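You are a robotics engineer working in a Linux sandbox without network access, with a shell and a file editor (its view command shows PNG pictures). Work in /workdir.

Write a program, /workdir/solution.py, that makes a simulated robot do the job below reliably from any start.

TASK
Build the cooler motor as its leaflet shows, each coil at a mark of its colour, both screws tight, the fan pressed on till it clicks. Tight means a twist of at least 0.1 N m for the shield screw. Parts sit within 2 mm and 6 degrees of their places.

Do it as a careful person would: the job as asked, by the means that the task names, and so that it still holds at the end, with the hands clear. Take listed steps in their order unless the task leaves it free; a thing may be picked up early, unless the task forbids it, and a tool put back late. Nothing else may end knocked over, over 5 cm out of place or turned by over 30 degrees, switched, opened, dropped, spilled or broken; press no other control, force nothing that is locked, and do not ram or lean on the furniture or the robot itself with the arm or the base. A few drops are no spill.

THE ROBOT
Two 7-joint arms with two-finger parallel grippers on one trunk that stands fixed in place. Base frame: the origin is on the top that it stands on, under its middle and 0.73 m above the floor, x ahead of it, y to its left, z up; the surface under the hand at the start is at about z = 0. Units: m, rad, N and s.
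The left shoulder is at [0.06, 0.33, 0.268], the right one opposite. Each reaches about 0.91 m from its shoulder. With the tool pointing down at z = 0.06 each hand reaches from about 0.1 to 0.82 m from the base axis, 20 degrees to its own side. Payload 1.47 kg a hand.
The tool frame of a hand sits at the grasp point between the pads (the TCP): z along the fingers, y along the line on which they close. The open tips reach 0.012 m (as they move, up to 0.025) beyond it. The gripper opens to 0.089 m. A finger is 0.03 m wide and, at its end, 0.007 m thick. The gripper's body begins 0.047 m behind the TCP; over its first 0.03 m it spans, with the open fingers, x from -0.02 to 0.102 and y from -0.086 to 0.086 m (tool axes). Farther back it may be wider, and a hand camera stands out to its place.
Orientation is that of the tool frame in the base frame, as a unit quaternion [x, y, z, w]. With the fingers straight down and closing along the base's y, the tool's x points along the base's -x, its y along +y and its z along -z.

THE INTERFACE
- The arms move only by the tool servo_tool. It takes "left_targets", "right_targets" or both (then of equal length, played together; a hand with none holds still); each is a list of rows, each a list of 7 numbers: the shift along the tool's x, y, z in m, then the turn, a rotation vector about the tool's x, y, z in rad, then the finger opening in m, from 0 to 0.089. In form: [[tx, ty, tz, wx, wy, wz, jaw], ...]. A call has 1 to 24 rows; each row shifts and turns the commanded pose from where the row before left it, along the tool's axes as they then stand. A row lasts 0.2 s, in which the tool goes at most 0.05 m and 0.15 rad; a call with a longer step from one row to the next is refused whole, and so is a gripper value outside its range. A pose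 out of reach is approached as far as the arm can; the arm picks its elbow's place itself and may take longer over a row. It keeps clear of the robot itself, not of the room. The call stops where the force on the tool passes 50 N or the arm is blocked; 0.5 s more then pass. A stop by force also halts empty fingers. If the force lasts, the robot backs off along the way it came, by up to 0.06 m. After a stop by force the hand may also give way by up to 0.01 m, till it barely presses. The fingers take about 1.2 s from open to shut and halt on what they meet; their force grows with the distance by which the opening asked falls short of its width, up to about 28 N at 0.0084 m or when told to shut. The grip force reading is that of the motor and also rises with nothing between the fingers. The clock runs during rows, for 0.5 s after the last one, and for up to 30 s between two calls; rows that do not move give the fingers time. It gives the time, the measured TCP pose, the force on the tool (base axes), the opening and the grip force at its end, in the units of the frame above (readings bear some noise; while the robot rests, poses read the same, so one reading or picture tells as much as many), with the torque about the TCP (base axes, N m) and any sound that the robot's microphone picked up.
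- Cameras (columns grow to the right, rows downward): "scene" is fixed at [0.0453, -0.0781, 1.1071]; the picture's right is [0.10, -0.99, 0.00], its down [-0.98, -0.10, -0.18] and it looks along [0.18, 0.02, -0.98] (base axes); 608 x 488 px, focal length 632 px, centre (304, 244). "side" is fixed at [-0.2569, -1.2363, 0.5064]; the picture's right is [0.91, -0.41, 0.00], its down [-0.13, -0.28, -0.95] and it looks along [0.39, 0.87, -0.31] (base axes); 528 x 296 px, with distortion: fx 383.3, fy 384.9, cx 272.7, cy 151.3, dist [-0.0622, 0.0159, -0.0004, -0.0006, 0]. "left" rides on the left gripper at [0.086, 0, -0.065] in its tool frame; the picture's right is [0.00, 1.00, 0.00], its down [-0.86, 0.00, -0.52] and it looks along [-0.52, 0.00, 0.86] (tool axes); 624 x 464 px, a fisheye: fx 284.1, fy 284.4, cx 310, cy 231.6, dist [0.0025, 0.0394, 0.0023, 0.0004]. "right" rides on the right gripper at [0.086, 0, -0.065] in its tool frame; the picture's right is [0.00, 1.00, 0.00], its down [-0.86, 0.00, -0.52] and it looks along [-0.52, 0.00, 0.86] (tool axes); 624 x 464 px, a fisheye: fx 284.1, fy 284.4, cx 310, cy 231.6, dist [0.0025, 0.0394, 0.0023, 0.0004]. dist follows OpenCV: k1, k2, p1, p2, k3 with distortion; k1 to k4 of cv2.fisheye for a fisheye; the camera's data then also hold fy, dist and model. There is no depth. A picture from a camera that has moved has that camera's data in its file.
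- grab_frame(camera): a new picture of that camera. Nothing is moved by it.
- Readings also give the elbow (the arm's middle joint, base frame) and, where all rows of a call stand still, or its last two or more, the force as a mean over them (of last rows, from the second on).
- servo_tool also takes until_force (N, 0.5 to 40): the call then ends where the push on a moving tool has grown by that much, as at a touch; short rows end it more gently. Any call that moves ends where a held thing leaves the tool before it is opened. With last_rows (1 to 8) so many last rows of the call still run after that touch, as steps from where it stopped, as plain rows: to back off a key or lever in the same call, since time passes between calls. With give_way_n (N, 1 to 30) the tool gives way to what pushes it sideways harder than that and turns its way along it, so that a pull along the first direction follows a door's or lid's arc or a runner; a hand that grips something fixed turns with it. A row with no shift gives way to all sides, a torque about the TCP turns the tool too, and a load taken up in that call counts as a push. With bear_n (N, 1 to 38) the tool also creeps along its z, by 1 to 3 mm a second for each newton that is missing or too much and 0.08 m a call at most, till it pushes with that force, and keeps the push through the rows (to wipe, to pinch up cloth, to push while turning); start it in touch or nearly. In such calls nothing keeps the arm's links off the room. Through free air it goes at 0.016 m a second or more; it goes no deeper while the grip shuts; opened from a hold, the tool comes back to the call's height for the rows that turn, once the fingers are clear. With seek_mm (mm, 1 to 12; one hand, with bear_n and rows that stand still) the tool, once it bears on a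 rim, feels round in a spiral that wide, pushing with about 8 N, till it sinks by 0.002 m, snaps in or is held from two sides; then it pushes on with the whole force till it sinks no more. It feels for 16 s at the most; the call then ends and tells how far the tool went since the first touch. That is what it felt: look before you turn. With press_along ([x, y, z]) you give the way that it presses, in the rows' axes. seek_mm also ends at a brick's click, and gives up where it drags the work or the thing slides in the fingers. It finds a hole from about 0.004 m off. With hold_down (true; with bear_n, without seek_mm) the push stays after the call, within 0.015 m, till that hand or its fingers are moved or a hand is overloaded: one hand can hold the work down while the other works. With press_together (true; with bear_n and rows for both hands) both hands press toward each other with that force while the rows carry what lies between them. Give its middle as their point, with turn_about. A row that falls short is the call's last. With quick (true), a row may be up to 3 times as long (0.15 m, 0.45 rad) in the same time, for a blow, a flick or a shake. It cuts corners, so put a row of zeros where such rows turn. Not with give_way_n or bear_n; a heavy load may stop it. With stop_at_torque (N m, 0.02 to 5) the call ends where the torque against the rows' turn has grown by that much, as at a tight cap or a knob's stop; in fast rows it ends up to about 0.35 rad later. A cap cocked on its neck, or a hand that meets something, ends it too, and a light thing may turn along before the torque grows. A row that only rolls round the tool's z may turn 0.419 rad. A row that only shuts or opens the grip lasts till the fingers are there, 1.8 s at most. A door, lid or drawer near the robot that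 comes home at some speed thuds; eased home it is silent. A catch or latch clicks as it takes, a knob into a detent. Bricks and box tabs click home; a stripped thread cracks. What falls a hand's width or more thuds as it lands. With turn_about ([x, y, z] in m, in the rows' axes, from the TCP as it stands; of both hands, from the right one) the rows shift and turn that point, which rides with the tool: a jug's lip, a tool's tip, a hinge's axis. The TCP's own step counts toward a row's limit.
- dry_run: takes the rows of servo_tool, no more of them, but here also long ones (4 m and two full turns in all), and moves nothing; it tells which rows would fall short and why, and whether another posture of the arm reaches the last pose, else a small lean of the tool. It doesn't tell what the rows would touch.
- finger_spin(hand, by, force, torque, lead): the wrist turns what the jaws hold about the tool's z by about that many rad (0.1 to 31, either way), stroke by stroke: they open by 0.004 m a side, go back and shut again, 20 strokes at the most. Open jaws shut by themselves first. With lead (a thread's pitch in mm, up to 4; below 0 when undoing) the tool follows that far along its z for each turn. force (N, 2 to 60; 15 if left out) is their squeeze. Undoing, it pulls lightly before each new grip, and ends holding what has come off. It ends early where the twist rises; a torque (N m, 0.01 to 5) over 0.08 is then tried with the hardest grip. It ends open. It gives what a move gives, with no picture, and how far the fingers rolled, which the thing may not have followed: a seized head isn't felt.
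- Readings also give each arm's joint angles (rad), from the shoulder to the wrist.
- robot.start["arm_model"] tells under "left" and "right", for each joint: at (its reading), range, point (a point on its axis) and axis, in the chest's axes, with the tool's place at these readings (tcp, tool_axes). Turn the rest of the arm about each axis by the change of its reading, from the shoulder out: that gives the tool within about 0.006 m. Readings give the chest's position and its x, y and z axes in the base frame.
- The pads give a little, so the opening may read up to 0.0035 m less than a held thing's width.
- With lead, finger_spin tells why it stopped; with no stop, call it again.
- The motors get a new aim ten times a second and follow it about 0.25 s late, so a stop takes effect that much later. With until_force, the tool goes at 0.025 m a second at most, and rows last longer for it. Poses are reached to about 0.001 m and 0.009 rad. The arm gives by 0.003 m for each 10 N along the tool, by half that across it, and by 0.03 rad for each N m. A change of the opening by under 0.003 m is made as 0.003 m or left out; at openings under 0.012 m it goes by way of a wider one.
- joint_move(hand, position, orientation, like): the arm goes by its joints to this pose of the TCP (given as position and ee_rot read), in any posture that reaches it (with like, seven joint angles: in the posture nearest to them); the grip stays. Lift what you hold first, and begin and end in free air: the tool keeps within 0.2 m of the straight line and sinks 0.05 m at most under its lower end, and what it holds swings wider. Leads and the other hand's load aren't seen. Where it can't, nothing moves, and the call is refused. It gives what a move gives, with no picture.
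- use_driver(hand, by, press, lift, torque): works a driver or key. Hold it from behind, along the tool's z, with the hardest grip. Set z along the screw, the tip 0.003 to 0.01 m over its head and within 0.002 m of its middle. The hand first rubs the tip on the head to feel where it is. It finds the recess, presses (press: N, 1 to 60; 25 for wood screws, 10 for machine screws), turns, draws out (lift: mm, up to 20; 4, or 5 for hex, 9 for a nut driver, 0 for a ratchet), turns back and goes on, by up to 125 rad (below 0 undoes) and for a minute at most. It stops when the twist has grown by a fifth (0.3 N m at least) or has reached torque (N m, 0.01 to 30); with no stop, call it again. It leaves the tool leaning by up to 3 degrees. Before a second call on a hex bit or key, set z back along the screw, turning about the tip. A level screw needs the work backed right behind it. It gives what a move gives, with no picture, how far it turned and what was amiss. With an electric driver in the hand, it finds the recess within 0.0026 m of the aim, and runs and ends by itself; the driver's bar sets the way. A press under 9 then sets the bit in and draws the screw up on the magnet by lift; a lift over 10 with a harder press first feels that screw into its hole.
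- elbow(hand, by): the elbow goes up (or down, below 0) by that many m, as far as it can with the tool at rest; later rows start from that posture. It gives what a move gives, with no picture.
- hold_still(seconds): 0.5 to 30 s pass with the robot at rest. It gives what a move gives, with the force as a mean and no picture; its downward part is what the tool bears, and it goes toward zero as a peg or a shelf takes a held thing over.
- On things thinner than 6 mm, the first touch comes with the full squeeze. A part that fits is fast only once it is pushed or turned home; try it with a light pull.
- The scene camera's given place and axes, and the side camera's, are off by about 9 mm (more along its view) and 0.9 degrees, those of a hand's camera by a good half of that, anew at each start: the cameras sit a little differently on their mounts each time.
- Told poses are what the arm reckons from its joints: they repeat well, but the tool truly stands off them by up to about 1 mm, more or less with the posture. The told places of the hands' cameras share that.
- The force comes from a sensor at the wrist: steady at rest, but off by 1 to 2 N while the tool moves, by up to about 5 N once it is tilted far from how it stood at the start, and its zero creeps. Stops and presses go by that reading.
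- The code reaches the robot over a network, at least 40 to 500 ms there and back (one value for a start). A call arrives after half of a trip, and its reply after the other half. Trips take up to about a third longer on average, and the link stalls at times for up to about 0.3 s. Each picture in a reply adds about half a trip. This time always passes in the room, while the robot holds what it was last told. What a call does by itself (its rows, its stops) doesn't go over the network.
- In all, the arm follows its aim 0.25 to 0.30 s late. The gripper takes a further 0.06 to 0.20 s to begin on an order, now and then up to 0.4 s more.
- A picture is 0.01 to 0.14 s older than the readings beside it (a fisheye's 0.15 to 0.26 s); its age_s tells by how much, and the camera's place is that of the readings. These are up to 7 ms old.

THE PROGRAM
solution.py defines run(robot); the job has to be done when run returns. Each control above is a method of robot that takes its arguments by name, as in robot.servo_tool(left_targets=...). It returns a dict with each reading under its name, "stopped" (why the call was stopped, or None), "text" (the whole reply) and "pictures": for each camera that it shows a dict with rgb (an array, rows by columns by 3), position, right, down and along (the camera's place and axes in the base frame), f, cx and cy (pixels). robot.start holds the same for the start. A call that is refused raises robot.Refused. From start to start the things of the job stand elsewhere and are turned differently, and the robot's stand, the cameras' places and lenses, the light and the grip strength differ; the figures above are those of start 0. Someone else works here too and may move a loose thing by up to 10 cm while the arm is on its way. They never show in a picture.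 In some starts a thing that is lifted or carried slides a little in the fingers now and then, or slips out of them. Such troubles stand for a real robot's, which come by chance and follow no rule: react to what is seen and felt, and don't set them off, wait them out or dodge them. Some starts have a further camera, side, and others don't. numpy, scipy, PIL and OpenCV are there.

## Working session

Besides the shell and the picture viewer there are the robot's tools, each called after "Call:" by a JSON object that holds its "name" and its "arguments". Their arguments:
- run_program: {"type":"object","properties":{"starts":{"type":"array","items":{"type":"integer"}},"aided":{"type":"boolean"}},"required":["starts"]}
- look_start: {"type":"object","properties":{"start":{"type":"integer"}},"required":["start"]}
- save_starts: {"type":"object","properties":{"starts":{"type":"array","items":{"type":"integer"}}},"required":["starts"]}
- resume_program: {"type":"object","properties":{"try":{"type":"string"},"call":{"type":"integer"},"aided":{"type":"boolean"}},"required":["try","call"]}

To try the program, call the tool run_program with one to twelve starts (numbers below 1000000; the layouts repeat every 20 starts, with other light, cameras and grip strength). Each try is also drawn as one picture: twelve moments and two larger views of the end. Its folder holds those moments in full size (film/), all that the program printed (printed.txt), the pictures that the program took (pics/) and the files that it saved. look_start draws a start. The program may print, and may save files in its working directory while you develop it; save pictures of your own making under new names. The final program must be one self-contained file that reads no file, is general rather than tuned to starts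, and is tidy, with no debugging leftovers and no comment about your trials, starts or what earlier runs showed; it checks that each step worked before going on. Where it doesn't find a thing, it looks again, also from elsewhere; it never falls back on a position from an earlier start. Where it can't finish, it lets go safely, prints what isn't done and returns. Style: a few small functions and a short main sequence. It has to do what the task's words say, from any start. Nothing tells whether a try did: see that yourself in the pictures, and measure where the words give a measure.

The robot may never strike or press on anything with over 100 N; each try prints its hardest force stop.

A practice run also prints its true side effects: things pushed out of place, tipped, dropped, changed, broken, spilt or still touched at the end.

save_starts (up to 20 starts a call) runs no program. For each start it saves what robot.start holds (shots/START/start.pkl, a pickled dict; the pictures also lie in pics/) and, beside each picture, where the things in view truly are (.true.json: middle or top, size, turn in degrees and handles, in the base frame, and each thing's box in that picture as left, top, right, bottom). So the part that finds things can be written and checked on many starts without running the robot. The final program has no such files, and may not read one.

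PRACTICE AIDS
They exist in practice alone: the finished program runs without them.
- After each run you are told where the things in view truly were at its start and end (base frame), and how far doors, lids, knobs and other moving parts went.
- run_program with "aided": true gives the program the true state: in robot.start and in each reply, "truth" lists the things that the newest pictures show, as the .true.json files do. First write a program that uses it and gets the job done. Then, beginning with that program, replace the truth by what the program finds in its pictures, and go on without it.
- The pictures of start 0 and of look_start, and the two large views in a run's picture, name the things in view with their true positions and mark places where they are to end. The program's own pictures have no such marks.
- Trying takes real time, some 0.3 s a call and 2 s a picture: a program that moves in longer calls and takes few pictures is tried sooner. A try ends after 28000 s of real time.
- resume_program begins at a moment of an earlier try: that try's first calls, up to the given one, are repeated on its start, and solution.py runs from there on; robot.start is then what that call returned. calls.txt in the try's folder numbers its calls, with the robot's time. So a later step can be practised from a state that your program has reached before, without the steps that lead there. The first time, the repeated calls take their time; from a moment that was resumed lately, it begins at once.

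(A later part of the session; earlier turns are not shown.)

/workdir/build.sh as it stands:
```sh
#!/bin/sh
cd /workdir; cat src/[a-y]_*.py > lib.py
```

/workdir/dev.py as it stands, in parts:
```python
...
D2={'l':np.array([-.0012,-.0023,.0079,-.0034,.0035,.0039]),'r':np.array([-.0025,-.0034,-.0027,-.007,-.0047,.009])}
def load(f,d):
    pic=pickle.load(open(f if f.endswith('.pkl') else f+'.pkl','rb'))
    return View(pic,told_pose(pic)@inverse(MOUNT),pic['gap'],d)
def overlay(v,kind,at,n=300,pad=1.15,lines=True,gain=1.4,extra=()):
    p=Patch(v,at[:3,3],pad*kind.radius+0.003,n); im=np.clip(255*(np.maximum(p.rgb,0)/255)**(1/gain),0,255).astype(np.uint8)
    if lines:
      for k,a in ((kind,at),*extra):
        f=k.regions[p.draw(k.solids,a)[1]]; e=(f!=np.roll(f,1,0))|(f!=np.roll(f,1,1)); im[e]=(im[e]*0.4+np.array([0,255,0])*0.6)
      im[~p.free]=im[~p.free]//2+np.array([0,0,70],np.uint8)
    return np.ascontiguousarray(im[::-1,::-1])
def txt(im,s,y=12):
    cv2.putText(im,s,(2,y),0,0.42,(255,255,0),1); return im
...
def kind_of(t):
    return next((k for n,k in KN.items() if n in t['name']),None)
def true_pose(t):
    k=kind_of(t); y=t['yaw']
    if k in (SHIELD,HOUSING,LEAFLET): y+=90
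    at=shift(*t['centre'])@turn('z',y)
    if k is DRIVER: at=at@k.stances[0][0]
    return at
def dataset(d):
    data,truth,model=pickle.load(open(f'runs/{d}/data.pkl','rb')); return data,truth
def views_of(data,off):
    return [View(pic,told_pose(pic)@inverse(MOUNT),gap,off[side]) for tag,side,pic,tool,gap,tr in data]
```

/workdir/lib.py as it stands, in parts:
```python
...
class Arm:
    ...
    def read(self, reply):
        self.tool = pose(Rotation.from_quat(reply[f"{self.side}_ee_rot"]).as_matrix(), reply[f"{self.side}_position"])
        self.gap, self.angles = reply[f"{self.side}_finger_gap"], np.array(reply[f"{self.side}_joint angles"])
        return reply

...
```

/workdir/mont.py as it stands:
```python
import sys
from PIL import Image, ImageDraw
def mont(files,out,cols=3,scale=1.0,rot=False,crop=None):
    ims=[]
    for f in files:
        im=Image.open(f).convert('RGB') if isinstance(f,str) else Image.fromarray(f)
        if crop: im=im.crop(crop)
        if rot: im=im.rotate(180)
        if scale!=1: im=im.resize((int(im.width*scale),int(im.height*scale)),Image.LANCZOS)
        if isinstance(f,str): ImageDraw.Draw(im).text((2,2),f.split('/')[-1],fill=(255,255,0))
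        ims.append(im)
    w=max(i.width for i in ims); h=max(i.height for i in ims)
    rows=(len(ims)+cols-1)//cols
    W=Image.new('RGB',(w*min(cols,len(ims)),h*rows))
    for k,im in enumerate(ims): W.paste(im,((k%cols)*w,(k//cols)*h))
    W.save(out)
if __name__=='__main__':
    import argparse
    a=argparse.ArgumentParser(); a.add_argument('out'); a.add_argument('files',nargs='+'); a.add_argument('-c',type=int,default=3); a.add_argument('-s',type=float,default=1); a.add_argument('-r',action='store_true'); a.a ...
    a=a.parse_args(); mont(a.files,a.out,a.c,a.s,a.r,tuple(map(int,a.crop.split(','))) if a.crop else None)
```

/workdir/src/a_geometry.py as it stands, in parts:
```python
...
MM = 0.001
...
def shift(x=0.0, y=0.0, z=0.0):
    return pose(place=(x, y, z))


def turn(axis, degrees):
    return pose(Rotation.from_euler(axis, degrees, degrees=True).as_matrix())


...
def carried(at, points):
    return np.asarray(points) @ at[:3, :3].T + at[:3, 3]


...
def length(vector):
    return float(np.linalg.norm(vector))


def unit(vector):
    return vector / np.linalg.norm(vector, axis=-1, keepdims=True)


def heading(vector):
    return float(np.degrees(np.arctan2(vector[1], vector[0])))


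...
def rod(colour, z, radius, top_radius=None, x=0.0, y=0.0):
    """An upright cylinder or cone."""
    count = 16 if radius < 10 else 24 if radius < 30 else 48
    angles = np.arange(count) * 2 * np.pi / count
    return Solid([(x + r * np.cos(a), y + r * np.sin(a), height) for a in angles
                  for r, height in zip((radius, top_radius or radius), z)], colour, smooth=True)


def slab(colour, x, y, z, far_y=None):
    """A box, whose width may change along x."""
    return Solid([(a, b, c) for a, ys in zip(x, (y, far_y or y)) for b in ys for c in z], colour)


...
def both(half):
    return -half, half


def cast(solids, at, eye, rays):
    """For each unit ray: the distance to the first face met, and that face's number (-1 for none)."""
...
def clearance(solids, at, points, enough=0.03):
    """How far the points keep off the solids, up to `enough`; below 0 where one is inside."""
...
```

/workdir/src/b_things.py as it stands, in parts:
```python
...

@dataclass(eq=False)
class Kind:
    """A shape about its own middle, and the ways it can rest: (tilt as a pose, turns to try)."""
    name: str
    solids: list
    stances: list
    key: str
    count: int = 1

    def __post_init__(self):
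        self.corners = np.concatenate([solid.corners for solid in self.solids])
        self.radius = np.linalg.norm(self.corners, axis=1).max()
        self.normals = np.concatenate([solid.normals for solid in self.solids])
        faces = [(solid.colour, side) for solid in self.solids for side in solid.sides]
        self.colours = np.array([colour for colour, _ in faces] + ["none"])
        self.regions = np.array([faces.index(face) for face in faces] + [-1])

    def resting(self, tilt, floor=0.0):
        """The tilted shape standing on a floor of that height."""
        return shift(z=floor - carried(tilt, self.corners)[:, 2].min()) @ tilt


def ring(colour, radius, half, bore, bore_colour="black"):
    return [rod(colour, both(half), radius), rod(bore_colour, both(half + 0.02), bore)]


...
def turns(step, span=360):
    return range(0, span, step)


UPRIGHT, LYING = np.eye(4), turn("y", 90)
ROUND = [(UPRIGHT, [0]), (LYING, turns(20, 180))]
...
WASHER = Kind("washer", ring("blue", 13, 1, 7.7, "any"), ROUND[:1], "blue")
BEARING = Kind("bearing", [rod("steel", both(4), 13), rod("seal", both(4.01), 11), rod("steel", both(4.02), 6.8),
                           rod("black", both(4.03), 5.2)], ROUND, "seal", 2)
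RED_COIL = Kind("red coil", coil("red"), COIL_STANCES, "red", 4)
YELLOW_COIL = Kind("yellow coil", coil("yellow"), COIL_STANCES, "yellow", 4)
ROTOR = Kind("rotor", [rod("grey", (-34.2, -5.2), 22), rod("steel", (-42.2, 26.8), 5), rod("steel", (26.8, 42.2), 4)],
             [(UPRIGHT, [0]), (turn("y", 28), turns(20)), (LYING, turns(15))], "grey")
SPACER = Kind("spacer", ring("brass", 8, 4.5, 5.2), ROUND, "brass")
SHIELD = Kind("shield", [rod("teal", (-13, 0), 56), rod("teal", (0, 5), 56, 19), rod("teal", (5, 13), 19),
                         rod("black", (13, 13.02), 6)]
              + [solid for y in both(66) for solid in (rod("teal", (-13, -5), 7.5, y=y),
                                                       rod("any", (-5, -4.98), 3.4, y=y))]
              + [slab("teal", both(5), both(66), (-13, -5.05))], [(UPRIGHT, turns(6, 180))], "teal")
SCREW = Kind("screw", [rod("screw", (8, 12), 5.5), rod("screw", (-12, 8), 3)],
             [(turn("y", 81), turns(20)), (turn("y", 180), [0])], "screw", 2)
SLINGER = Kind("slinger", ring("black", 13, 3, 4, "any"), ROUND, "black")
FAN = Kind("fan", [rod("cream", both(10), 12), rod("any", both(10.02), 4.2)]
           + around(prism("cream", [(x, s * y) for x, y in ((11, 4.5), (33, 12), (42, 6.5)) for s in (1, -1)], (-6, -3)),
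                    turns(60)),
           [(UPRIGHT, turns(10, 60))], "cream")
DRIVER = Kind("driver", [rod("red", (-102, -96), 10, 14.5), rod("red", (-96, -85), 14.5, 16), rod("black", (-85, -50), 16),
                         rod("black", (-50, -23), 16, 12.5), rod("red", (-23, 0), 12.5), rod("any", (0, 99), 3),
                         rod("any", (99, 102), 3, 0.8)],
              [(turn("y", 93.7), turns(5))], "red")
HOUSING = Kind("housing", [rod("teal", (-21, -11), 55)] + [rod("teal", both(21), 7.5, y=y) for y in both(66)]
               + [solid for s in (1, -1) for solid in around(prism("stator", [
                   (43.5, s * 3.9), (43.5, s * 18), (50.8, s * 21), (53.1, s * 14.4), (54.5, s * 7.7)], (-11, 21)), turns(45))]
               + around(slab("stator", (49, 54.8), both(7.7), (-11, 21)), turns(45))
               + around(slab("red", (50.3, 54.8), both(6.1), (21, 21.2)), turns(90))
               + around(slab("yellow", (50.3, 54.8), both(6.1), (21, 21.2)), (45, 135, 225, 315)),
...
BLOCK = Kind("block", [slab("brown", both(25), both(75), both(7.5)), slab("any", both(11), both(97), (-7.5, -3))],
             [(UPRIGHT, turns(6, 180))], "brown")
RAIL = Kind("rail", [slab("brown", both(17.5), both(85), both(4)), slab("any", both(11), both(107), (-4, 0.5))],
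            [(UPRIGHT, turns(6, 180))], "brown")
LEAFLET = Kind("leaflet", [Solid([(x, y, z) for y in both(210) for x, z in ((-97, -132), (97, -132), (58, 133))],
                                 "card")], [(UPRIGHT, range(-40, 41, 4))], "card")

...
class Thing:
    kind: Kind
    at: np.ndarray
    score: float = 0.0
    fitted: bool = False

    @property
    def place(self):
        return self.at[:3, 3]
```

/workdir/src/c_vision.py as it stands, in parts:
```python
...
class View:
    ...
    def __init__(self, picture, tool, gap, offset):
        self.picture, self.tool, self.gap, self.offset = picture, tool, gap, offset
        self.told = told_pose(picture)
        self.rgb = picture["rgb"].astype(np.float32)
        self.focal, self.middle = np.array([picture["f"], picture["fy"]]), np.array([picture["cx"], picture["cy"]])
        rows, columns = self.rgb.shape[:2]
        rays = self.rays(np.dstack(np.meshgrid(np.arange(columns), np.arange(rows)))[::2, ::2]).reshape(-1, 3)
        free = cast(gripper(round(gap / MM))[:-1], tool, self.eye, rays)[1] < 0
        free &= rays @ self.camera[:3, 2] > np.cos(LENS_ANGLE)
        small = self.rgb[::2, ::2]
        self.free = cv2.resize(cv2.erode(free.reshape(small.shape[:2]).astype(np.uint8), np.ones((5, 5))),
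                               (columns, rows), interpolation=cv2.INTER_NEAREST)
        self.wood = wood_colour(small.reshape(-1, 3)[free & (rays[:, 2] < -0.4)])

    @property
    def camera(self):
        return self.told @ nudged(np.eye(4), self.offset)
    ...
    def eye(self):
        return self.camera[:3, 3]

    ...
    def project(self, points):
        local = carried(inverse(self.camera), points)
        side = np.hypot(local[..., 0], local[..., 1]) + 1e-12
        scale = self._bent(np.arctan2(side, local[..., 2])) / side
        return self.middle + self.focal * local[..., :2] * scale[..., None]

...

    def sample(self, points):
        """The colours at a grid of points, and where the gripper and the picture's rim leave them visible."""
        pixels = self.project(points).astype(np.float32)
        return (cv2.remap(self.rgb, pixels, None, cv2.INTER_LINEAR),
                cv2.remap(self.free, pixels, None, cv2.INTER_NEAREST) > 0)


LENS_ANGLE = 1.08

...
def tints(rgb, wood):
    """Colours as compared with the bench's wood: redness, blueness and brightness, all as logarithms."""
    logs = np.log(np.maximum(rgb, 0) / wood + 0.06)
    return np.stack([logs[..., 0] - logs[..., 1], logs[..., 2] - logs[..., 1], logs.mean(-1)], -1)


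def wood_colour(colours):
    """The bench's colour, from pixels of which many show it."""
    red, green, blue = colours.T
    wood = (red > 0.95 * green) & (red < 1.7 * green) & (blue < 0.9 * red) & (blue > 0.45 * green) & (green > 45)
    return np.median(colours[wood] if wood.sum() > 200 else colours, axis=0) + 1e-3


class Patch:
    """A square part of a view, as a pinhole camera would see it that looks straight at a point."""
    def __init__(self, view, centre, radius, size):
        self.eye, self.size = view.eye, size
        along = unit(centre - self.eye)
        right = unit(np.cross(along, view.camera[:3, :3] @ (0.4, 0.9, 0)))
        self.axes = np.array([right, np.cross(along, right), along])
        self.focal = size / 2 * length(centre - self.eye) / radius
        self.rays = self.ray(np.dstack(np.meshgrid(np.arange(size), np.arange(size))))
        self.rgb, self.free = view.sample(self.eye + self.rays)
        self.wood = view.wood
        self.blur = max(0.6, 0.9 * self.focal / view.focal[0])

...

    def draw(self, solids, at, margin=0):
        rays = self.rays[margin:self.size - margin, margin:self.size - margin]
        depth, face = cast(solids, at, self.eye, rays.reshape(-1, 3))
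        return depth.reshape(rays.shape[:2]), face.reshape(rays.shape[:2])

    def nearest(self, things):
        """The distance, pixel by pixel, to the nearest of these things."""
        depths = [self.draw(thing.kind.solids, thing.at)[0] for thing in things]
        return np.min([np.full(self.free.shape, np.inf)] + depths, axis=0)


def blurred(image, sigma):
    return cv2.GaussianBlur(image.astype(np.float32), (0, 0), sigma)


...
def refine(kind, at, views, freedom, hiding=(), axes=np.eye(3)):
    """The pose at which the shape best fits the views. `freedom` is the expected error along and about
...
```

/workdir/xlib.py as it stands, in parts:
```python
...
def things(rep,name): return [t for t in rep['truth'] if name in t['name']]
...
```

View /workdir/v/a.jpg

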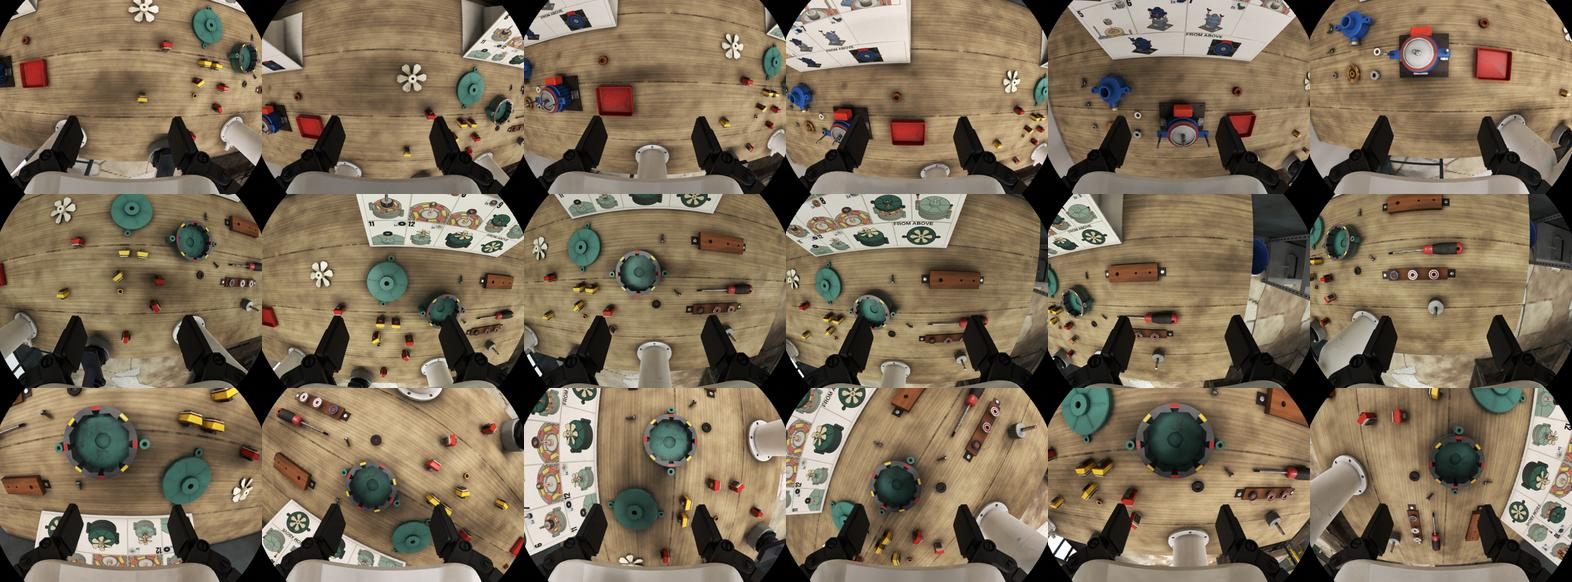

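```bash
cd /workdir
cat > t12.py <<'E'
from dev import *
import glob,collections
OFF=pickle.load(open('off.pkl','rb')); S=collections.defaultdict(list)
def gather(v,k,a,fr=(3,3,.5,.01,.01,8),hide=()):
    d=length(a[:3,3]-v.eye)
    if d>0.42 or unit(a[:3,3]-v.eye)[2]>-0.65: return
    if not v.sample(a[None,None,:3,3])[1].all(): return
    if k is not LEAFLET: a=refine(k,a,[v],fr,hide)
    p=Patch(v,a[:3,3],1.5*k.radius,100); dep,f=p.draw(k.solids,a); t=tints(p.rgb,v.wood); up=np.r_[(k.normals@a[:3,:3].T)[:,2],0][f]>0.5
    free=p.free&~(p.nearest(hide)<dep)
    for c in set(k.colours):
        for u in (0,1):
            m=(k.colours[f]==c)&free&((up==u) if c!='none' else u==1)
            if m.sum()>10: x=t[m]; S[(str(c),u,k.name if c in('black','red','steel','teal','screw') else '')].append(x[np.random.randint(len(x),size=150)])
for d in OFF:
    data,truth=dataset(d); vs=views_of(data,OFF[d]); W=np.array([t for t in truth if 'washer' in t['name']][0]['centre']); H=W+[.115,.182,0]
    for v,x in list(zip(vs,data)):
        for t in x[5]:
            k=kind_of(t)
            if k is None or (t['tilt']>2 and k is not SCREW) or k is SCREW: continue
            if k in (RED_COIL,YELLOW_COIL) and np.random.rand()<0.75: continue
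            if np.random.rand()<0.5 or k.name.split()[-1] in x[0]: gather(v,k,true_pose(t))
        if np.random.rand()<0.2: gather(v,HOUSING,shift(H[0],H[1],.021))
        if np.random.rand()<0.4: gather(v,BLOCK,shift(W[0]+.204,W[1]-.057,.0075),(6,6,.5,.01,.01,2))
for f in glob.glob('runs/008_start2/*.pkl'):
    n=f.split('/')[-1]; v=load(f,D2['l' if n[0] in 'lf' else 'r'])
    for k,a in ((DRIVER,shift(.3195,-.262,.011)@turn('z',97)@turn('y',93.7)),(FAN,shift(.534,.377,.01)@turn('z',1)),(SCREW,shift(.498,-.203,.004)@turn('z',-27)@turn('y',81)),(SCREW,shift(.386,-.163,.004)@turn('z',47)@turn('y',81)),(LEAFLET,shift(.629,.01,.133))): gather(v,k,a)
pickle.dump(dict(S),open('tints.pkl','wb'))
for k in sorted(S):
    x=np.concatenate(S[k]); q=np.percentile(x,[16,50,84],axis=0); print(k,len(S[k]),q[1].round(2),((q[2]-q[0])/2).round(2))
E
time python t12.py
```

```text
('any', 0, '') 4 [ 0.02  0.04 -0.93] [0.08 0.1  0.66]
('any', 1, '') 94 [-0.02  0.07 -0.84] [0.37 0.11 0.53]
('black', 0, 'driver') 5 [-0.01  0.03 -1.46] [0.05 0.05 0.36]
('black', 0, 'slinger') 25 [ 0.01  0.01 -0.7 ] [0.03 0.06 0.6 ]
('black', 1, 'bearing') 25 [ 0.04  0.17 -0.85] [0.17 0.2  0.93]
('black', 1, 'driver') 5 [-0.07  0.16 -0.79] [0.04 0.04 0.29]
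('black', 1, 'shield') 45 [-0.55  0.09 -1.63] [0.27 0.09 0.86]
('black', 1, 'slinger') 25 [-0.08  0.18 -0.93] [0.05 0.09 0.24]
('black', 1, 'spacer') 30 [ 0.19 -0.39 -1.24] [0.11 0.27 0.68]
('blue', 0, '') 20 [ 0.1   0.24 -1.12] [0.12 0.15 0.36]
('blue', 1, '') 20 [-0.07  0.4  -0.67] [0.11 0.11 0.28]
('brass', 0, '') 30 [ 0.16 -0.3  -0.83] [0.07 0.18 0.38]
('brass', 1, '') 30 [ 0.08 -0.18 -0.03] [0.05 0.06 0.24]
('brown', 0, '') 18 [ 0.26 -0.18 -1.06] [0.1  0.11 0.27]
('brown', 1, '') 19 [ 0.31 -0.16 -0.51] [0.04 0.05 0.15]
('card', 1, '') 2 [-0.14  0.21  0.5 ] [0.03 0.04 0.28]
('copper', 0, '') 59 [ 0.33 -0.24 -1.11] [0.26 0.3  0.55]
('copper', 1, '') 59 [ 0.34 -0.28 -0.41] [0.3  0.42 0.5 ]
('cream', 0, '') 3 [-0.07  0.08 -0.02] [0.04 0.06 0.41]
('cream', 1, '') 3 [-0.13  0.18  0.49] [0.02 0.03 0.14]
('grey', 0, '') 15 [-0.05  0.12 -0.84] [0.04 0.06 0.22]
('grey', 1, '') 15 [-0.14  0.23  0.21] [0.02 0.04 0.24]
('iron', 0, '') 59 [ 0.01  0.04 -1.08] [0.07 0.08 0.36]
('iron', 1, '') 60 [-0.05  0.18 -0.57] [0.06 0.07 0.29]
('none', 1, '') 285 [ 0.01 -0.   -0.06] [0.03 0.03 0.34]
('red', 0, 'driver') 5 [ 0.7   0.04 -0.84] [0.3  0.04 0.28]
('red', 0, 'red coil') 26 [ 0.83 -0.04 -0.93] [0.36 0.08 0.37]
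('red', 1, 'driver') 5 [ 0.7   0.16 -0.28] [0.18 0.07 0.34]
('red', 1, 'housing') 18 [ 0.71  0.21 -0.21] [0.27 0.03 0.19]
('red', 1, 'red coil') 25 [ 1.04  0.14 -0.37] [0.16 0.07 0.15]
('screw', 0, 'screw') 18 [-0.    0.04 -0.73] [0.03 0.05 0.38]
('screw', 1, 'screw') 18 [-0.05  0.13 -0.72] [0.05 0.07 0.37]
('seal', 1, '') 25 [ 0.21  0.23 -0.08] [0.29 0.04 0.47]
('stator', 0, '') 18 [-0.26  0.18 -1.12] [0.16 0.06 0.34]
('stator', 1, '') 18 [-0.13  0.26 -0.2 ] [0.03 0.02 0.23]
('steel', 0, 'bearing') 25 [ 0.08  0.03 -0.7 ] [0.13 0.16 0.46]
('steel', 0, 'rotor') 15 [-0.08  0.16 -0.43] [0.06 0.09 0.32]
('steel', 1, 'bearing') 25 [-0.02  0.23  0.14] [0.1  0.05 0.36]
('steel', 1, 'rotor') 15 [-0.12  0.22  0.18] [0.04 0.07 0.33]
('teal', 0, 'housing') 18 [-0.27  0.09 -0.7 ] [0.2  0.06 0.37]
('teal', 0, 'shield') 45 [-0.47  0.11 -0.79] [0.18 0.05 0.25]
('teal', 1, 'housing') 18 [-0.51  0.18 -0.42] [0.07 0.02 0.3 ]
('teal', 1, 'shield') 45 [-0.59  0.17 -0.16] [0.05 0.01 0.18]
('white', 0, '') 55 [ 0.01  0.05 -0.3 ] [0.07 0.09 0.32]
('white', 1, '') 51 [-0.03  0.14  0.26] [0.06 0.08 0.21]
('yellow', 0, '') 33 [ 0.12 -0.8  -0.37] [0.05 0.33 0.26]
('yellow', 1, '') 52 [-0.05 -0.69  0.23] [0.04 0.25 0.14]
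real	1m25.842s
user	2m21.585s
sys	0m1.710s
```

```bash
cd /workdir; python - <<'E'
s=open('src/b_things.py').read()
s=s.replace('''    """A shape about its own middle, and the ways it can rest: (tilt as a pose, turns to try)."""''','''    """A shape about its own middle, the ways it can rest (a tilt, and turns to try), its telltale colour
    and the size of the spot that has it, and how many of it there are."""''')
s=s.replace('''    key: str
    count: int = 1
''','''    key: str = "any"
    spot: float = 8
    count: int = 1
''')
s=s.replace('''    def resting(self, tilt, floor=0.0):
        """The tilted shape standing on a floor of that height."""
        return shift(z=floor - carried(tilt, self.corners)[:, 2].min()) @ tilt
''','''    def foot(self, at):
        return carried(at, self.corners)[:, 2].min()

    def resting(self, at, floor=0.0):
        """The pose, lowered or raised till the shape stands on a floor of that height."""
        return shift(z=floor - self.foot(at)) @ at

    def poses(self, place, floor=0.0):
        return [self.resting(shift(*place) @ turn("z", angle) @ tilt, floor)
                for tilt, angles in self.stances for angle in angles]
''')
s=s.replace('bore_colour="black"','bore_colour="hole"').replace('rod("black", both(4.03), 5.2)], ROUND, "seal", 2)','rod("hole", both(4.03), 5.2)], ROUND, "seal", 7, 2)').replace('COIL_STANCES, "red", 4','COIL_STANCES, "red", 8, 4').replace('COIL_STANCES, "yellow", 4','COIL_STANCES, "yellow", 8, 4').replace('rod("black", (13, 13.02), 6)','rod("hole", (13, 13.02), 6)')
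s=s.replace('(LYING, turns(15))], "grey")','(LYING, turns(15))], "grey", 12)').replace('ROUND, "brass")','ROUND, "brass", 5)').replace('(-13, -5.05))], [(UPRIGHT, turns(6, 180))], "teal")','(-13, -5.05))], [(UPRIGHT, turns(6, 180))], "teal", 30)').replace('[0])], "screw", 2)','[0])], "screw", 5, 2)').replace('turns(10, 60))], "cream")','turns(10, 60))], "cream", 20)').replace('turns(5))], "red")','turns(6))], "black", 12)').replace('''               [(UPRIGHT, turns(6, 180))], "teal")''','''               [(UPRIGHT, turns(6, 180))], "teal", 25)''').replace('"brown")','"brown", 25)').replace('4))], "card")','4))], "card", 80)')
s=s.replace('''    kind: Kind
    at: np.ndarray
''','''    kind: Kind
    at: np.ndarray
''')
s=s.replace('''

@dataclass(eq=False)
class Thing:''','''POST = Kind("post", [rod("any", (0, 45), 52), slab("any", (-40, 62), both(30), (45, 125)), rod("any", (125, 600), 22)], [])
COLUMN = Kind("arm's column", [rod("any", (0, 12), 65), rod("any", (12, 300), 50)], [])


@dataclass(eq=False)
class Thing:''')
open('src/b_things.py','w').write(s)
s=open('src/c_vision.py').read()
s=s.replace('''def wood_colour(colours):''','''TINTS = {  # the mean of the three, and their spread
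    "wood": (0.01, 0.0, -0.15, 0.035, 0.035, 0.45), "red": (0.9, 0.12, -0.55, 0.3, 0.12, 0.45),
    "yellow": (0.0, -0.75, 0.0, 0.12, 0.25, 0.4), "copper": (0.35, -0.25, -0.7, 0.3, 0.35, 0.55),
    "white": (-0.05, 0.14, 0.2, 0.08, 0.09, 0.35), "iron": (-0.04, 0.16, -0.7, 0.07, 0.09, 0.35),
    "black": (-0.08, 0.18, -1.0, 0.06, 0.08, 0.3), "hole": (0.0, 0.0, -1.4, 0.3, 0.3, 0.5),
    "blue": (-0.07, 0.45, -0.75, 0.13, 0.09, 0.35), "seal": (0.45, 0.21, -0.3, 0.25, 0.07, 0.4),
    "steel": (-0.06, 0.23, 0.2, 0.1, 0.07, 0.45), "grey": (-0.13, 0.22, 0.0, 0.04, 0.06, 0.35),
    "brass": (0.1, -0.22, -0.15, 0.06, 0.1, 0.4), "teal": (-0.54, 0.15, -0.4, 0.13, 0.06, 0.45),
    "screw": (-0.06, 0.14, -0.6, 0.06, 0.08, 0.5), "cream": (-0.12, 0.17, 0.45, 0.04, 0.05, 0.22),
    "brown": (0.3, -0.16, -0.55, 0.06, 0.07, 0.3), "stator": (-0.14, 0.24, -0.3, 0.06, 0.05, 0.35),
    "card": (-0.14, 0.21, 0.5, 0.05, 0.06, 0.35)}
STRONG = ("red", "yellow", "teal", "brown")  # these keep their hue on upright faces; the others mirror the bench


def votes(tint, colour):
    """From -1 to 1: how much more these tints look like that colour than like the bench or anything else."""
    def likelihood(name):
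        mean, spread = np.float32(TINTS[name]).reshape(2, 3)
        return -0.5 * (((tint - mean) / spread) ** 2).sum(-1) - np.log(spread).sum()
    return np.tanh((likelihood(colour) - np.logaddexp(likelihood("wood"), 0.0)) / 3)


def wood_colour(colours):''')
s=s.replace('''        self.wood = wood_colour(small.reshape(-1, 3)[free & (rays[:, 2] < -0.4)])
''','''        self.wood = wood_colour(small.reshape(-1, 3)[free & (rays[:, 2] < -0.4)])
        self.tint = tints(self.rgb, self.wood)
        self.votes = lru_cache(maxsize=None)(lambda colour: votes(self.tint, colour) * self.free)
''')
a=s.index('    def sample(self'); b=s.index('LENS_ANGLE =')
s=s[:a]+'''    def pixels(self, points):
        """Where rows of points appear, in the form that `picked` takes."""
        return self.project(points).astype(np.float32)

    def shows(self, points):
        """Whether the gripper and the picture's rim leave these points visible."""
        return picked(self.free, self.pixels(np.atleast_2d(points)[None]))[0] > 0


def picked(image, pixels):
    return cv2.remap(image, pixels, None, cv2.INTER_LINEAR)


'''+s[b:]
s=s.replace('''        self.rgb, self.free = view.sample(self.eye + self.rays)
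''','''        pixels = view.pixels(self.eye + self.rays)
        self.rgb, self.free = picked(view.rgb, pixels), picked(view.free, pixels) > 0
''')
s=s.replace('''    def draw(self, solids, at, margin=0):
        rays = self.rays[margin:self.size - margin, margin:self.size - margin]
        depth, face = cast(solids, at, self.eye, rays.reshape(-1, 3))
        return depth.reshape(rays.shape[:2]), face.reshape(rays.shape[:2])''','''    def draw(self, solids, at):
        depth, face = cast(solids, at, self.eye, self.rays.reshape(-1, 3))
        return depth.reshape(self.free.shape), face.reshape(self.free.shape)''')
s+='''

class Judge:
    """Scores poses of a shape near one place by the colours that a view has there."""

    def __init__(self, kind, view, place, hiding):
        self.kind, self.view = kind, view
        self.patch = Patch(view, place, 1.2 * kind.radius + 0.003, 40)
        self.hidden = self.patch.nearest(hiding)

    def tally(self, at, shifts):
        """For each shift of the pose: the votes for it and the number of points asked."""
        kind, view, patch = self.kind, self.view, self.patch
        depth, face = patch.draw(kind.solids, at)
        upward = np.r_[kind.normals @ at[2, :3] > 0.35, False]
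        colours = np.where(upward | np.isin(kind.colours, STRONG), kind.colours, "any")[face]
        depth = cv2.erode(np.minimum(depth, 9), np.ones((5, 5))) * (face < 0) + np.minimum(depth, 9) * (face >= 0)
        colours[face < 0] = "rim"
        asked = (depth < 9) & (depth < self.hidden + 0.001) & (colours != "any")
        total, count = np.zeros(len(shifts)), np.zeros(len(shifts))
        if not asked.any():
            return total, count
        pixels = view.pixels(patch.eye + patch.rays[asked] * depth[asked, None] + shifts[:, None])
        for colour in set(colours[asked]):
            these = np.ascontiguousarray(pixels[:, colours[asked] == colour])
            if colour == "rim":
                total -= 0.5 * np.maximum(picked(view.votes(kind.key), these), 0).sum(1)
            else:
                total += picked(view.votes(colour), these).sum(1)
                count += picked(view.free, these).sum(1)
        return total, count


def level_shifts(reach, count):
    return np.array([(x, y, 0) for x in np.linspace(-reach, reach, count) for y in np.linspace(-reach, reach, count)])


def likeness(kind, at, views, hiding=()):
    """From -1 to 1: how well the views agree that the shape is there; 0 if they hardly show it."""
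    total, count = np.sum([Judge(kind, view, at[:3, 3], hiding).tally(at, np.zeros((1, 3))) for view in views], 0)
    return float(total[0] / (count[0] + 10))


def best_poses(kind, poses, views, reach, hiding=(), keep=1):
    """Of these poses, each moved level by up to `reach`, those that the views vote most for."""
    def ranked(candidates, shifts):
        judges = [Judge(kind, view, candidates[0][:3, 3], hiding) for view in views]
        totals = [sum(judge.tally(at, shifts)[0] for judge in judges) for at in candidates]
        return [(total.max(), shift(*shifts[total.argmax()]) @ at) for total, at in zip(totals, candidates)]

    step = min(0.2 * kind.radius, 0.8 * kind.spot * MM)
    rough = sorted(ranked(poses, level_shifts(reach, 2 * int(reach / step) + 3)), key=lambda pair: -pair[0])
    fine = [ranked([at], level_shifts(step, 7))[0] for _, at in rough[:8]]
    return [at for _, at in sorted(fine, key=lambda pair: -pair[0])[:keep]]


def hints(kind, views, area, hiding):
    """Places within the area (x from, to; y from, to) that have the kind's telltale colour, best first."""
    spacing = max(0.002, kind.spot * MM / 5)
    height = 0.5 * kind.poses((0, 0, 0))[0][2, 3] + 0.006
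    x, y = np.meshgrid(np.arange(*area[0], spacing), np.arange(*area[1], spacing))
    points = np.dstack([x, y, np.full(x.shape, height)])
    total, weights = np.zeros(x.shape), np.full(x.shape, 1e-6)
    for view in views:
        pixels, distance = view.pixels(points), np.linalg.norm(points - view.eye, axis=2)
        weight = picked(view.free, pixels) * (0.3 / distance) ** 6
        for thing in hiding:
            weight *= cast(thing.kind.solids, thing.at, view.eye, unit(points - view.eye).reshape(-1, 3))[1].reshape(x.shape) < 0
        total += weight * np.maximum(picked(view.votes(kind.key), pixels), 0)
        weights += weight
    sigma = kind.spot * MM / spacing
    spots = blurred(total / weights, sigma) - 0.7 * blurred(total / weights, 2.5 * sigma)
    peaks = (spots == cv2.dilate(spots, np.ones((5, 5)))) & (spots > 0.04)
    return points[peaks][np.argsort(-spots[peaks])]
'''
open('src/c_vision.py','w').write(s)
E
cat > src/d_bench.py <<'E'


# ---------------------------------------------------------------- what is known of the bench

KINDS = (LEAFLET, HOUSING, SHIELD, BLOCK, RAIL, DRIVER, FAN, RED_COIL, YELLOW_COIL, ROTOR, BEARING, WASHER, SPACER,
         SLINGER, SCREW)
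SURE = 0.25  # the likeness from which a thing counts as seen
PEDESTAL = 0.014


def nearest_views(views, place, count):
    shown = [view for view in views if view.shows(place)[0]]
    return sorted(shown, key=lambda view: length(view.eye - place) ** 2 / (view.eye[2] - place[2]))[:count]


class Bench:
    def __init__(self, bases):
        self.robot = [Thing(POST, np.eye(4))] + [Thing(COLUMN, shift(*base)) for base in bases]
        self.things = []

    def of(self, kind):
        return [thing for thing in self.things if thing.kind is kind]

    def near(self, place, reach, but=None):
        return [thing for thing in self.robot + self.things
                if thing is not but and length(thing.place[:2] - place[:2]) < thing.kind.radius + reach]

    def floor(self, kind, place):
        """The height on which a thing of that kind would rest there."""
        if kind.radius > 0.03:
            return 0.0
        under = [(0.2 - cast(thing.kind.solids, thing.at, np.r_[place[:2], 0.2], np.array([[0, 0, -1.0]]))[0][0], thing.kind)
                 for thing in self.near(place, 0) if thing.fitted or thing.kind in (RAIL, BLOCK, HOUSING)]
        height, support = max(under + [(0.0, None)], key=lambda pair: pair[0])
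        return PEDESTAL if support is RAIL and kind in (WASHER, BEARING) else height

    def locate(self, kind, views, place, reach, but=None):
        """The likeliest thing of that kind near a place, or None where no view shows the place."""
        views = nearest_views(views, place, 3)
        if not views:
            return None
        hiding = self.near(place, 0.08, but)
        found = []
        for at in best_poses(kind, kind.poses(place, self.floor(kind, place)), views[:2], reach, hiding, keep=2):
            if likeness(kind, at, views[:2], hiding) > 0.3 * SURE:
                at = refine(kind, at, views[:2], (4, 4, 0.1, 0.01, 0.01, 10), hiding)
                found.append(Thing(kind, at, likeness(kind, at, views, hiding)))
        return max(found, key=lambda thing: thing.score, default=None)

    def taken(self, kind, place, others):
        """Whether one of these things, and not one that could carry this kind, is at that place."""
        return any(clearance(thing.kind.solids, thing.at, place[None]) < 0.001
                   or length(thing.place - place) < 0.5 * min(kind.radius, thing.kind.radius)
                   for thing in others if thing.kind.key not in ("teal", "brown") or thing.kind.key == kind.key)

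    def search(self, kinds, views, area):
        """Adds what the views show of the things that are not yet known."""
        for kind in kinds:
            missing = kind.count - len(self.of(kind))
            if not missing:
                continue
            places = [place for place in hints(kind, views, area, self.robot + self.of(LEAFLET))
                      if not self.taken(kind, place, self.robot + self.things)]
            reach = 0.075 if kind is DRIVER else 0.5 * kind.radius
            found = [self.locate(kind, views, place, reach) for place in places[:missing + 3]]
            if DEBUG: print(kind.name, len(places), [(*t.place[:2].round(3).tolist(), round(t.score, 2)) if t else None for t in found])
            for thing in sorted(filter(None, found), key=lambda thing: -thing.score):
                if thing.score > SURE and len(self.of(kind)) < kind.count and not self.taken(kind, thing.place, self.things):
                    self.things.append(thing)


DEBUG = True
E
./build.sh; cat > t13.py <<'E'
from dev import *
import sys
OFF=pickle.load(open('off.pkl','rb'))
for d in sys.argv[1:]:
    data,truth=dataset(d); data=[x for x in data if x[0].startswith('survey')]; vs=views_of(data,OFF[d]); W=np.array([t for t in truth if 'washer' in t['name']][0]['centre']); H=W+[.115,.182,0]
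    B=Bench([(.06,.33,0),(.06,-.33,0)]); T=[]
    for k in KINDS:
        t0=time.time(); B.search([k],vs,((-0.05,.72),(H[1]-.62,H[1]+.6))); T.append(time.time()-t0)
    print(np.round(T,1))
    for t in truth:
        k=kind_of(t); c=np.array(t['centre']); b=min(B.of(k),key=lambda x:length(x.place-c),default=None)
        if b is None or length(b.place-c)>.002 or ('coil' in k.name and abs((heading(b.at[:3,0])-t['yaw']+180)%360-180)>4): print('  BAD',k.name,c,t['yaw'],t['tilt'],b and (b.place,heading(b.at[:3,0]),b.at[2,2]))
    pickle.dump([(t.kind.name,t.at) for t in B.things],open(f'runs/{d}/found.pkl','wb'))
E
OMP_NUM_THREADS=1 python t13.py 017_start24 017_start33
```

```text
leaflet 7 [None, None, (0.629, -0.041, 0.63), (0.63, -0.043, 0.62)]
housing 3 [(0.436, 0.124, 0.25), (0.355, -0.039, 0.8), (0.664, -0.695, 0.24)]
shield 2 [(0.436, 0.125, 0.88), (0.687, -0.696, 0.13)]
block 3 [(0.446, -0.28, 0.86), None, None]
rail 2 [(0.242, -0.285, 0.19), (0.242, -0.285, 0.19)]
driver 20 [None, (0.328, -0.338, 0.6), None, None]
fan 15 [(-0.065, 0.367, 0.21), (-0.023, -0.357, 0.27), (0.445, 0.334, 0.71), (0.29, -0.682, 0.32)]
red coil 10 [(0.113, 0.138, 0.45), (0.185, 0.149, 0.52), (0.257, 0.144, 0.57), (0.177, 0.206, 0.49), (0.247, -0.317, 0.09), (0.248, -0.226, 0.17), None]
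yellow coil 7 [(0.314, 0.093, 0.57), (0.18, -0.006, 0.54), (0.315, 0.197, 0.5), (0.328, 0.267, 0.49), None, None, None]
rotor 42 [(0.479, -0.093, 0.89), (-0.007, -0.313, 0.66), (0.23, -0.667, 0.49), (-0.077, -0.147, 0.56)]
bearing 51 [(0.241, -0.285, 0.22), (0.235, -0.332, 0.32), None, (-0.047, 0.39, 0.4), (0.472, -0.669, 0.11)]
washer 14 [(0.72, -0.653, 0.38), (0.7, -0.667, 0.45), (0.657, -0.654, 0.26), (0.612, -0.672, 0.34)]
spacer 35 [None, (0.428, -0.35, -0.0), (0.429, -0.302, 0.23), (0.232, -0.357, 0.16)]
slinger 23 [(0.589, -0.654, 0.64), (0.614, -0.654, 0.67), (0.641, -0.654, 0.69), (0.234, -0.035, 0.38)]
screw 103 [(0.234, -0.032, 0.38), None, (-0.054, 0.374, 0.45), (0.057, -0.647, 0.22), (0.218, -0.646, 0.37)]
[ 1.9 11.7  3.3  2.2  2.1  7.3  5.9  7.9  6.5  6.2  4.9  2.6  3.9  3.7  4.1]
  BAD washer [ 0.24  -0.222  0.015] -90.0 0 (array([ 0.6995, -0.667 ,  0.001 ]), -0.15646751785634308, np.float64(0.9999999999999999))
  BAD bearing [ 0.24  -0.277  0.018] -90.0 0 (array([ 0.2345, -0.3325,  0.013 ]), -13.571280345688104, np.float64(-5.956254909906562e-07))
  BAD yellow coil [ 0.18  -0.007  0.02 ] 28.0 0 (array([ 0.18  , -0.0058,  0.0199]), 23.650313591167766, np.float64(0.9999999999484437))
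  BAD red coil [0.258 0.142 0.02 ] 37.0 0 (array([0.2571, 0.1437, 0.0199]), 32.84307984926142, np.float64(0.9999999999739849))
  BAD spacer [ 0.278 -0.465  0.005] 87.0 0 None
  BAD bearing [ 0.24  -0.333  0.018] -90.0 0 (array([ 0.2345, -0.3325,  0.013 ]), -13.571280345688104, np.float64(-5.956254909906562e-07))
  BAD slinger [ 0.233 -0.036  0.003] 25.0 0 (array([ 0.6407, -0.6537,  0.003 ]), -5.125288654616414, np.float64(0.9999999999998208))
  BAD screw [ 0.379 -0.253  0.004] -72.0 81 (array([ 0.2343, -0.032 ,  0.0049]), -4.692678889400609, np.float64(0.1564346530600384))
leaflet 7 [None, (0.019, 0.239, 0.31), (0.631, -0.29, 0.57), (0.631, -0.292, 0.61)]
housing 3 [(0.437, -0.124, 0.22), (0.356, -0.29, 0.8), (0.639, -0.943, 0.21)]
shield 2 [(0.437, -0.125, 0.89), (0.662, -0.944, 0.07)]
block 3 [(0.446, -0.53, 0.87), None, None]
rail 2 [(0.241, -0.534, 0.22), (0.241, -0.534, 0.2)]
driver 23 [(0.306, -0.557, 0.61), None, None, (0.04, -0.908, 0.24)]
fan 14 [(-0.068, -0.356, 0.02), (0.462, 0.08, 0.76), None, None]
red coil 9 [(0.064, -0.104, 0.12), (0.245, -0.195, 0.55), (0.354, 0.021, 0.62), (0.172, -0.188, 0.32), (0.247, -0.582, 0.14), None, (0.242, -0.489, 0.11)]
yellow coil 6 [(0.208, 0.082, 0.53), (0.256, -0.087, 0.55), (0.314, -0.149, 0.55), (0.317, -0.105, 0.59), None, None]
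rotor 44 [(0.153, -0.586, 0.86), None, (-0.075, 0.083, 0.51), (-0.05, 0.125, 0.6)]
bearing 47 [(0.238, -0.582, 0.13), (0.24, -0.52, 0.34), (0.284, -0.896, 0.64), (0.636, -0.912, 0.52), None]
washer 19 [(0.69, -0.901, 0.42), (0.618, -0.901, 0.41), (0.577, -0.902, 0.21), None]
spacer 32 [(0.213, -0.089, 0.03), None, (0.262, -0.095, -0.08), None]
slinger 23 [(0.572, -0.9, 0.69), (-0.053, -0.903, 0.48), (0.642, -0.898, 0.73), (0.594, -0.898, 0.71)]
screw 115 [(0.242, -0.631, 0.3), (0.438, 0.086, 0.53), (0.455, 0.103, 0.45), (0.26, -0.332, 0.4), (0.645, -0.898, 0.47)]
[ 4.4 13.5  4.9  3.2  2.4  5.2  4.7  9.5  8.6  5.6  3.1  1.8  2.5  2.6  2.9]
  BAD washer [ 0.24  -0.472  0.015] -90.0 0 (array([ 0.6899, -0.9011,  0.001 ]), -1.45938019892536, np.float64(0.9999999999999729))
  BAD bearing [ 0.24  -0.527  0.018] -90.0 0 (array([ 0.2841, -0.8962,  0.013 ]), -45.19428030554598, np.float64(1.4261516433506233e-07))
  BAD red coil [ 0.063 -0.105  0.02 ] -104.0 0 (array([ 0.1717, -0.188 ,  0.0199]), 125.4956064518965, np.float64(0.9999999999927225))
  BAD spacer [ 0.211 -0.092  0.005] -95.0 0 None
  BAD bearing [ 0.24  -0.583  0.018] -90.0 0 (array([ 0.2841, -0.8962,  0.013 ]), -45.19428030554598, np.float64(1.4261516433506233e-07))
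  BAD slinger [ 0.259 -0.336  0.003] 55.0 0 (array([ 0.6422, -0.898 ,  0.003 ]), 5.679915538611111, np.float64(0.999999999999993))
  BAD screw [ 0.296 -0.396  0.004] 50.0 81 (array([ 0.26  , -0.3315,  0.0049]), 15.10534963126137, np.float64(0.15643481919593663))
```

```bash
cd /workdir
cat > t14.py <<'E'
from dev import *
OFF=pickle.load(open('off.pkl','rb')); ims=[]
def vm(v,k,a,n=130):
    p=Patch(v,a[:3,3],1.15*k.radius+0.003,n); m=picked(v.votes(k.key),v.pixels(p.eye+p.rays))
    return np.ascontiguousarray(np.dstack([np.clip(-m,0,1)*120,np.clip(m,0,1)*255,m*0]).astype(np.uint8)[::-1,::-1])
for d in ('017_start24','017_start33','017_start30','017_start16'):
    data,truth=dataset(d); data=[x for x in data if x[0].startswith('survey')]; vs=views_of(data,OFF[d]); W=np.array([t for t in truth if 'washer' in t['name']][0]['centre'])
    L=[(kind_of(t),true_pose(t)) for t in truth if kind_of(t) in (SPACER,SLINGER,WASHER)][:3]+[(BEARING,shift(W[0],W[1]-.055,.018))]+[(RAIL,shift(W[0],W[1]-.062,.004))]
    t=[t for t in truth if kind_of(t) is SCREW][0]; v=nearest_views(vs,np.array(t['centre']),2); L.append((SCREW,best_poses(SCREW,SCREW.poses(t['centre']),v,.003)[0]))
    row=[];row2=[]
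    for k,a in L:
        v=nearest_views(vs,a[:3,3],3); a=refine(k,a,v[:1],(4,4,.1,.01,.01,5))
        row+= [txt(overlay(v[0],k,a,130,lines=False,gain=1),' '.join('%.2f'%likeness(k,a,[x]) for x in v)),vm(v[0],k,a)]
    ims+=row
mont(ims,'v/a.jpg',12)
E
OMP_NUM_THREADS=1 python t14.py
```

```text
(no output)
```

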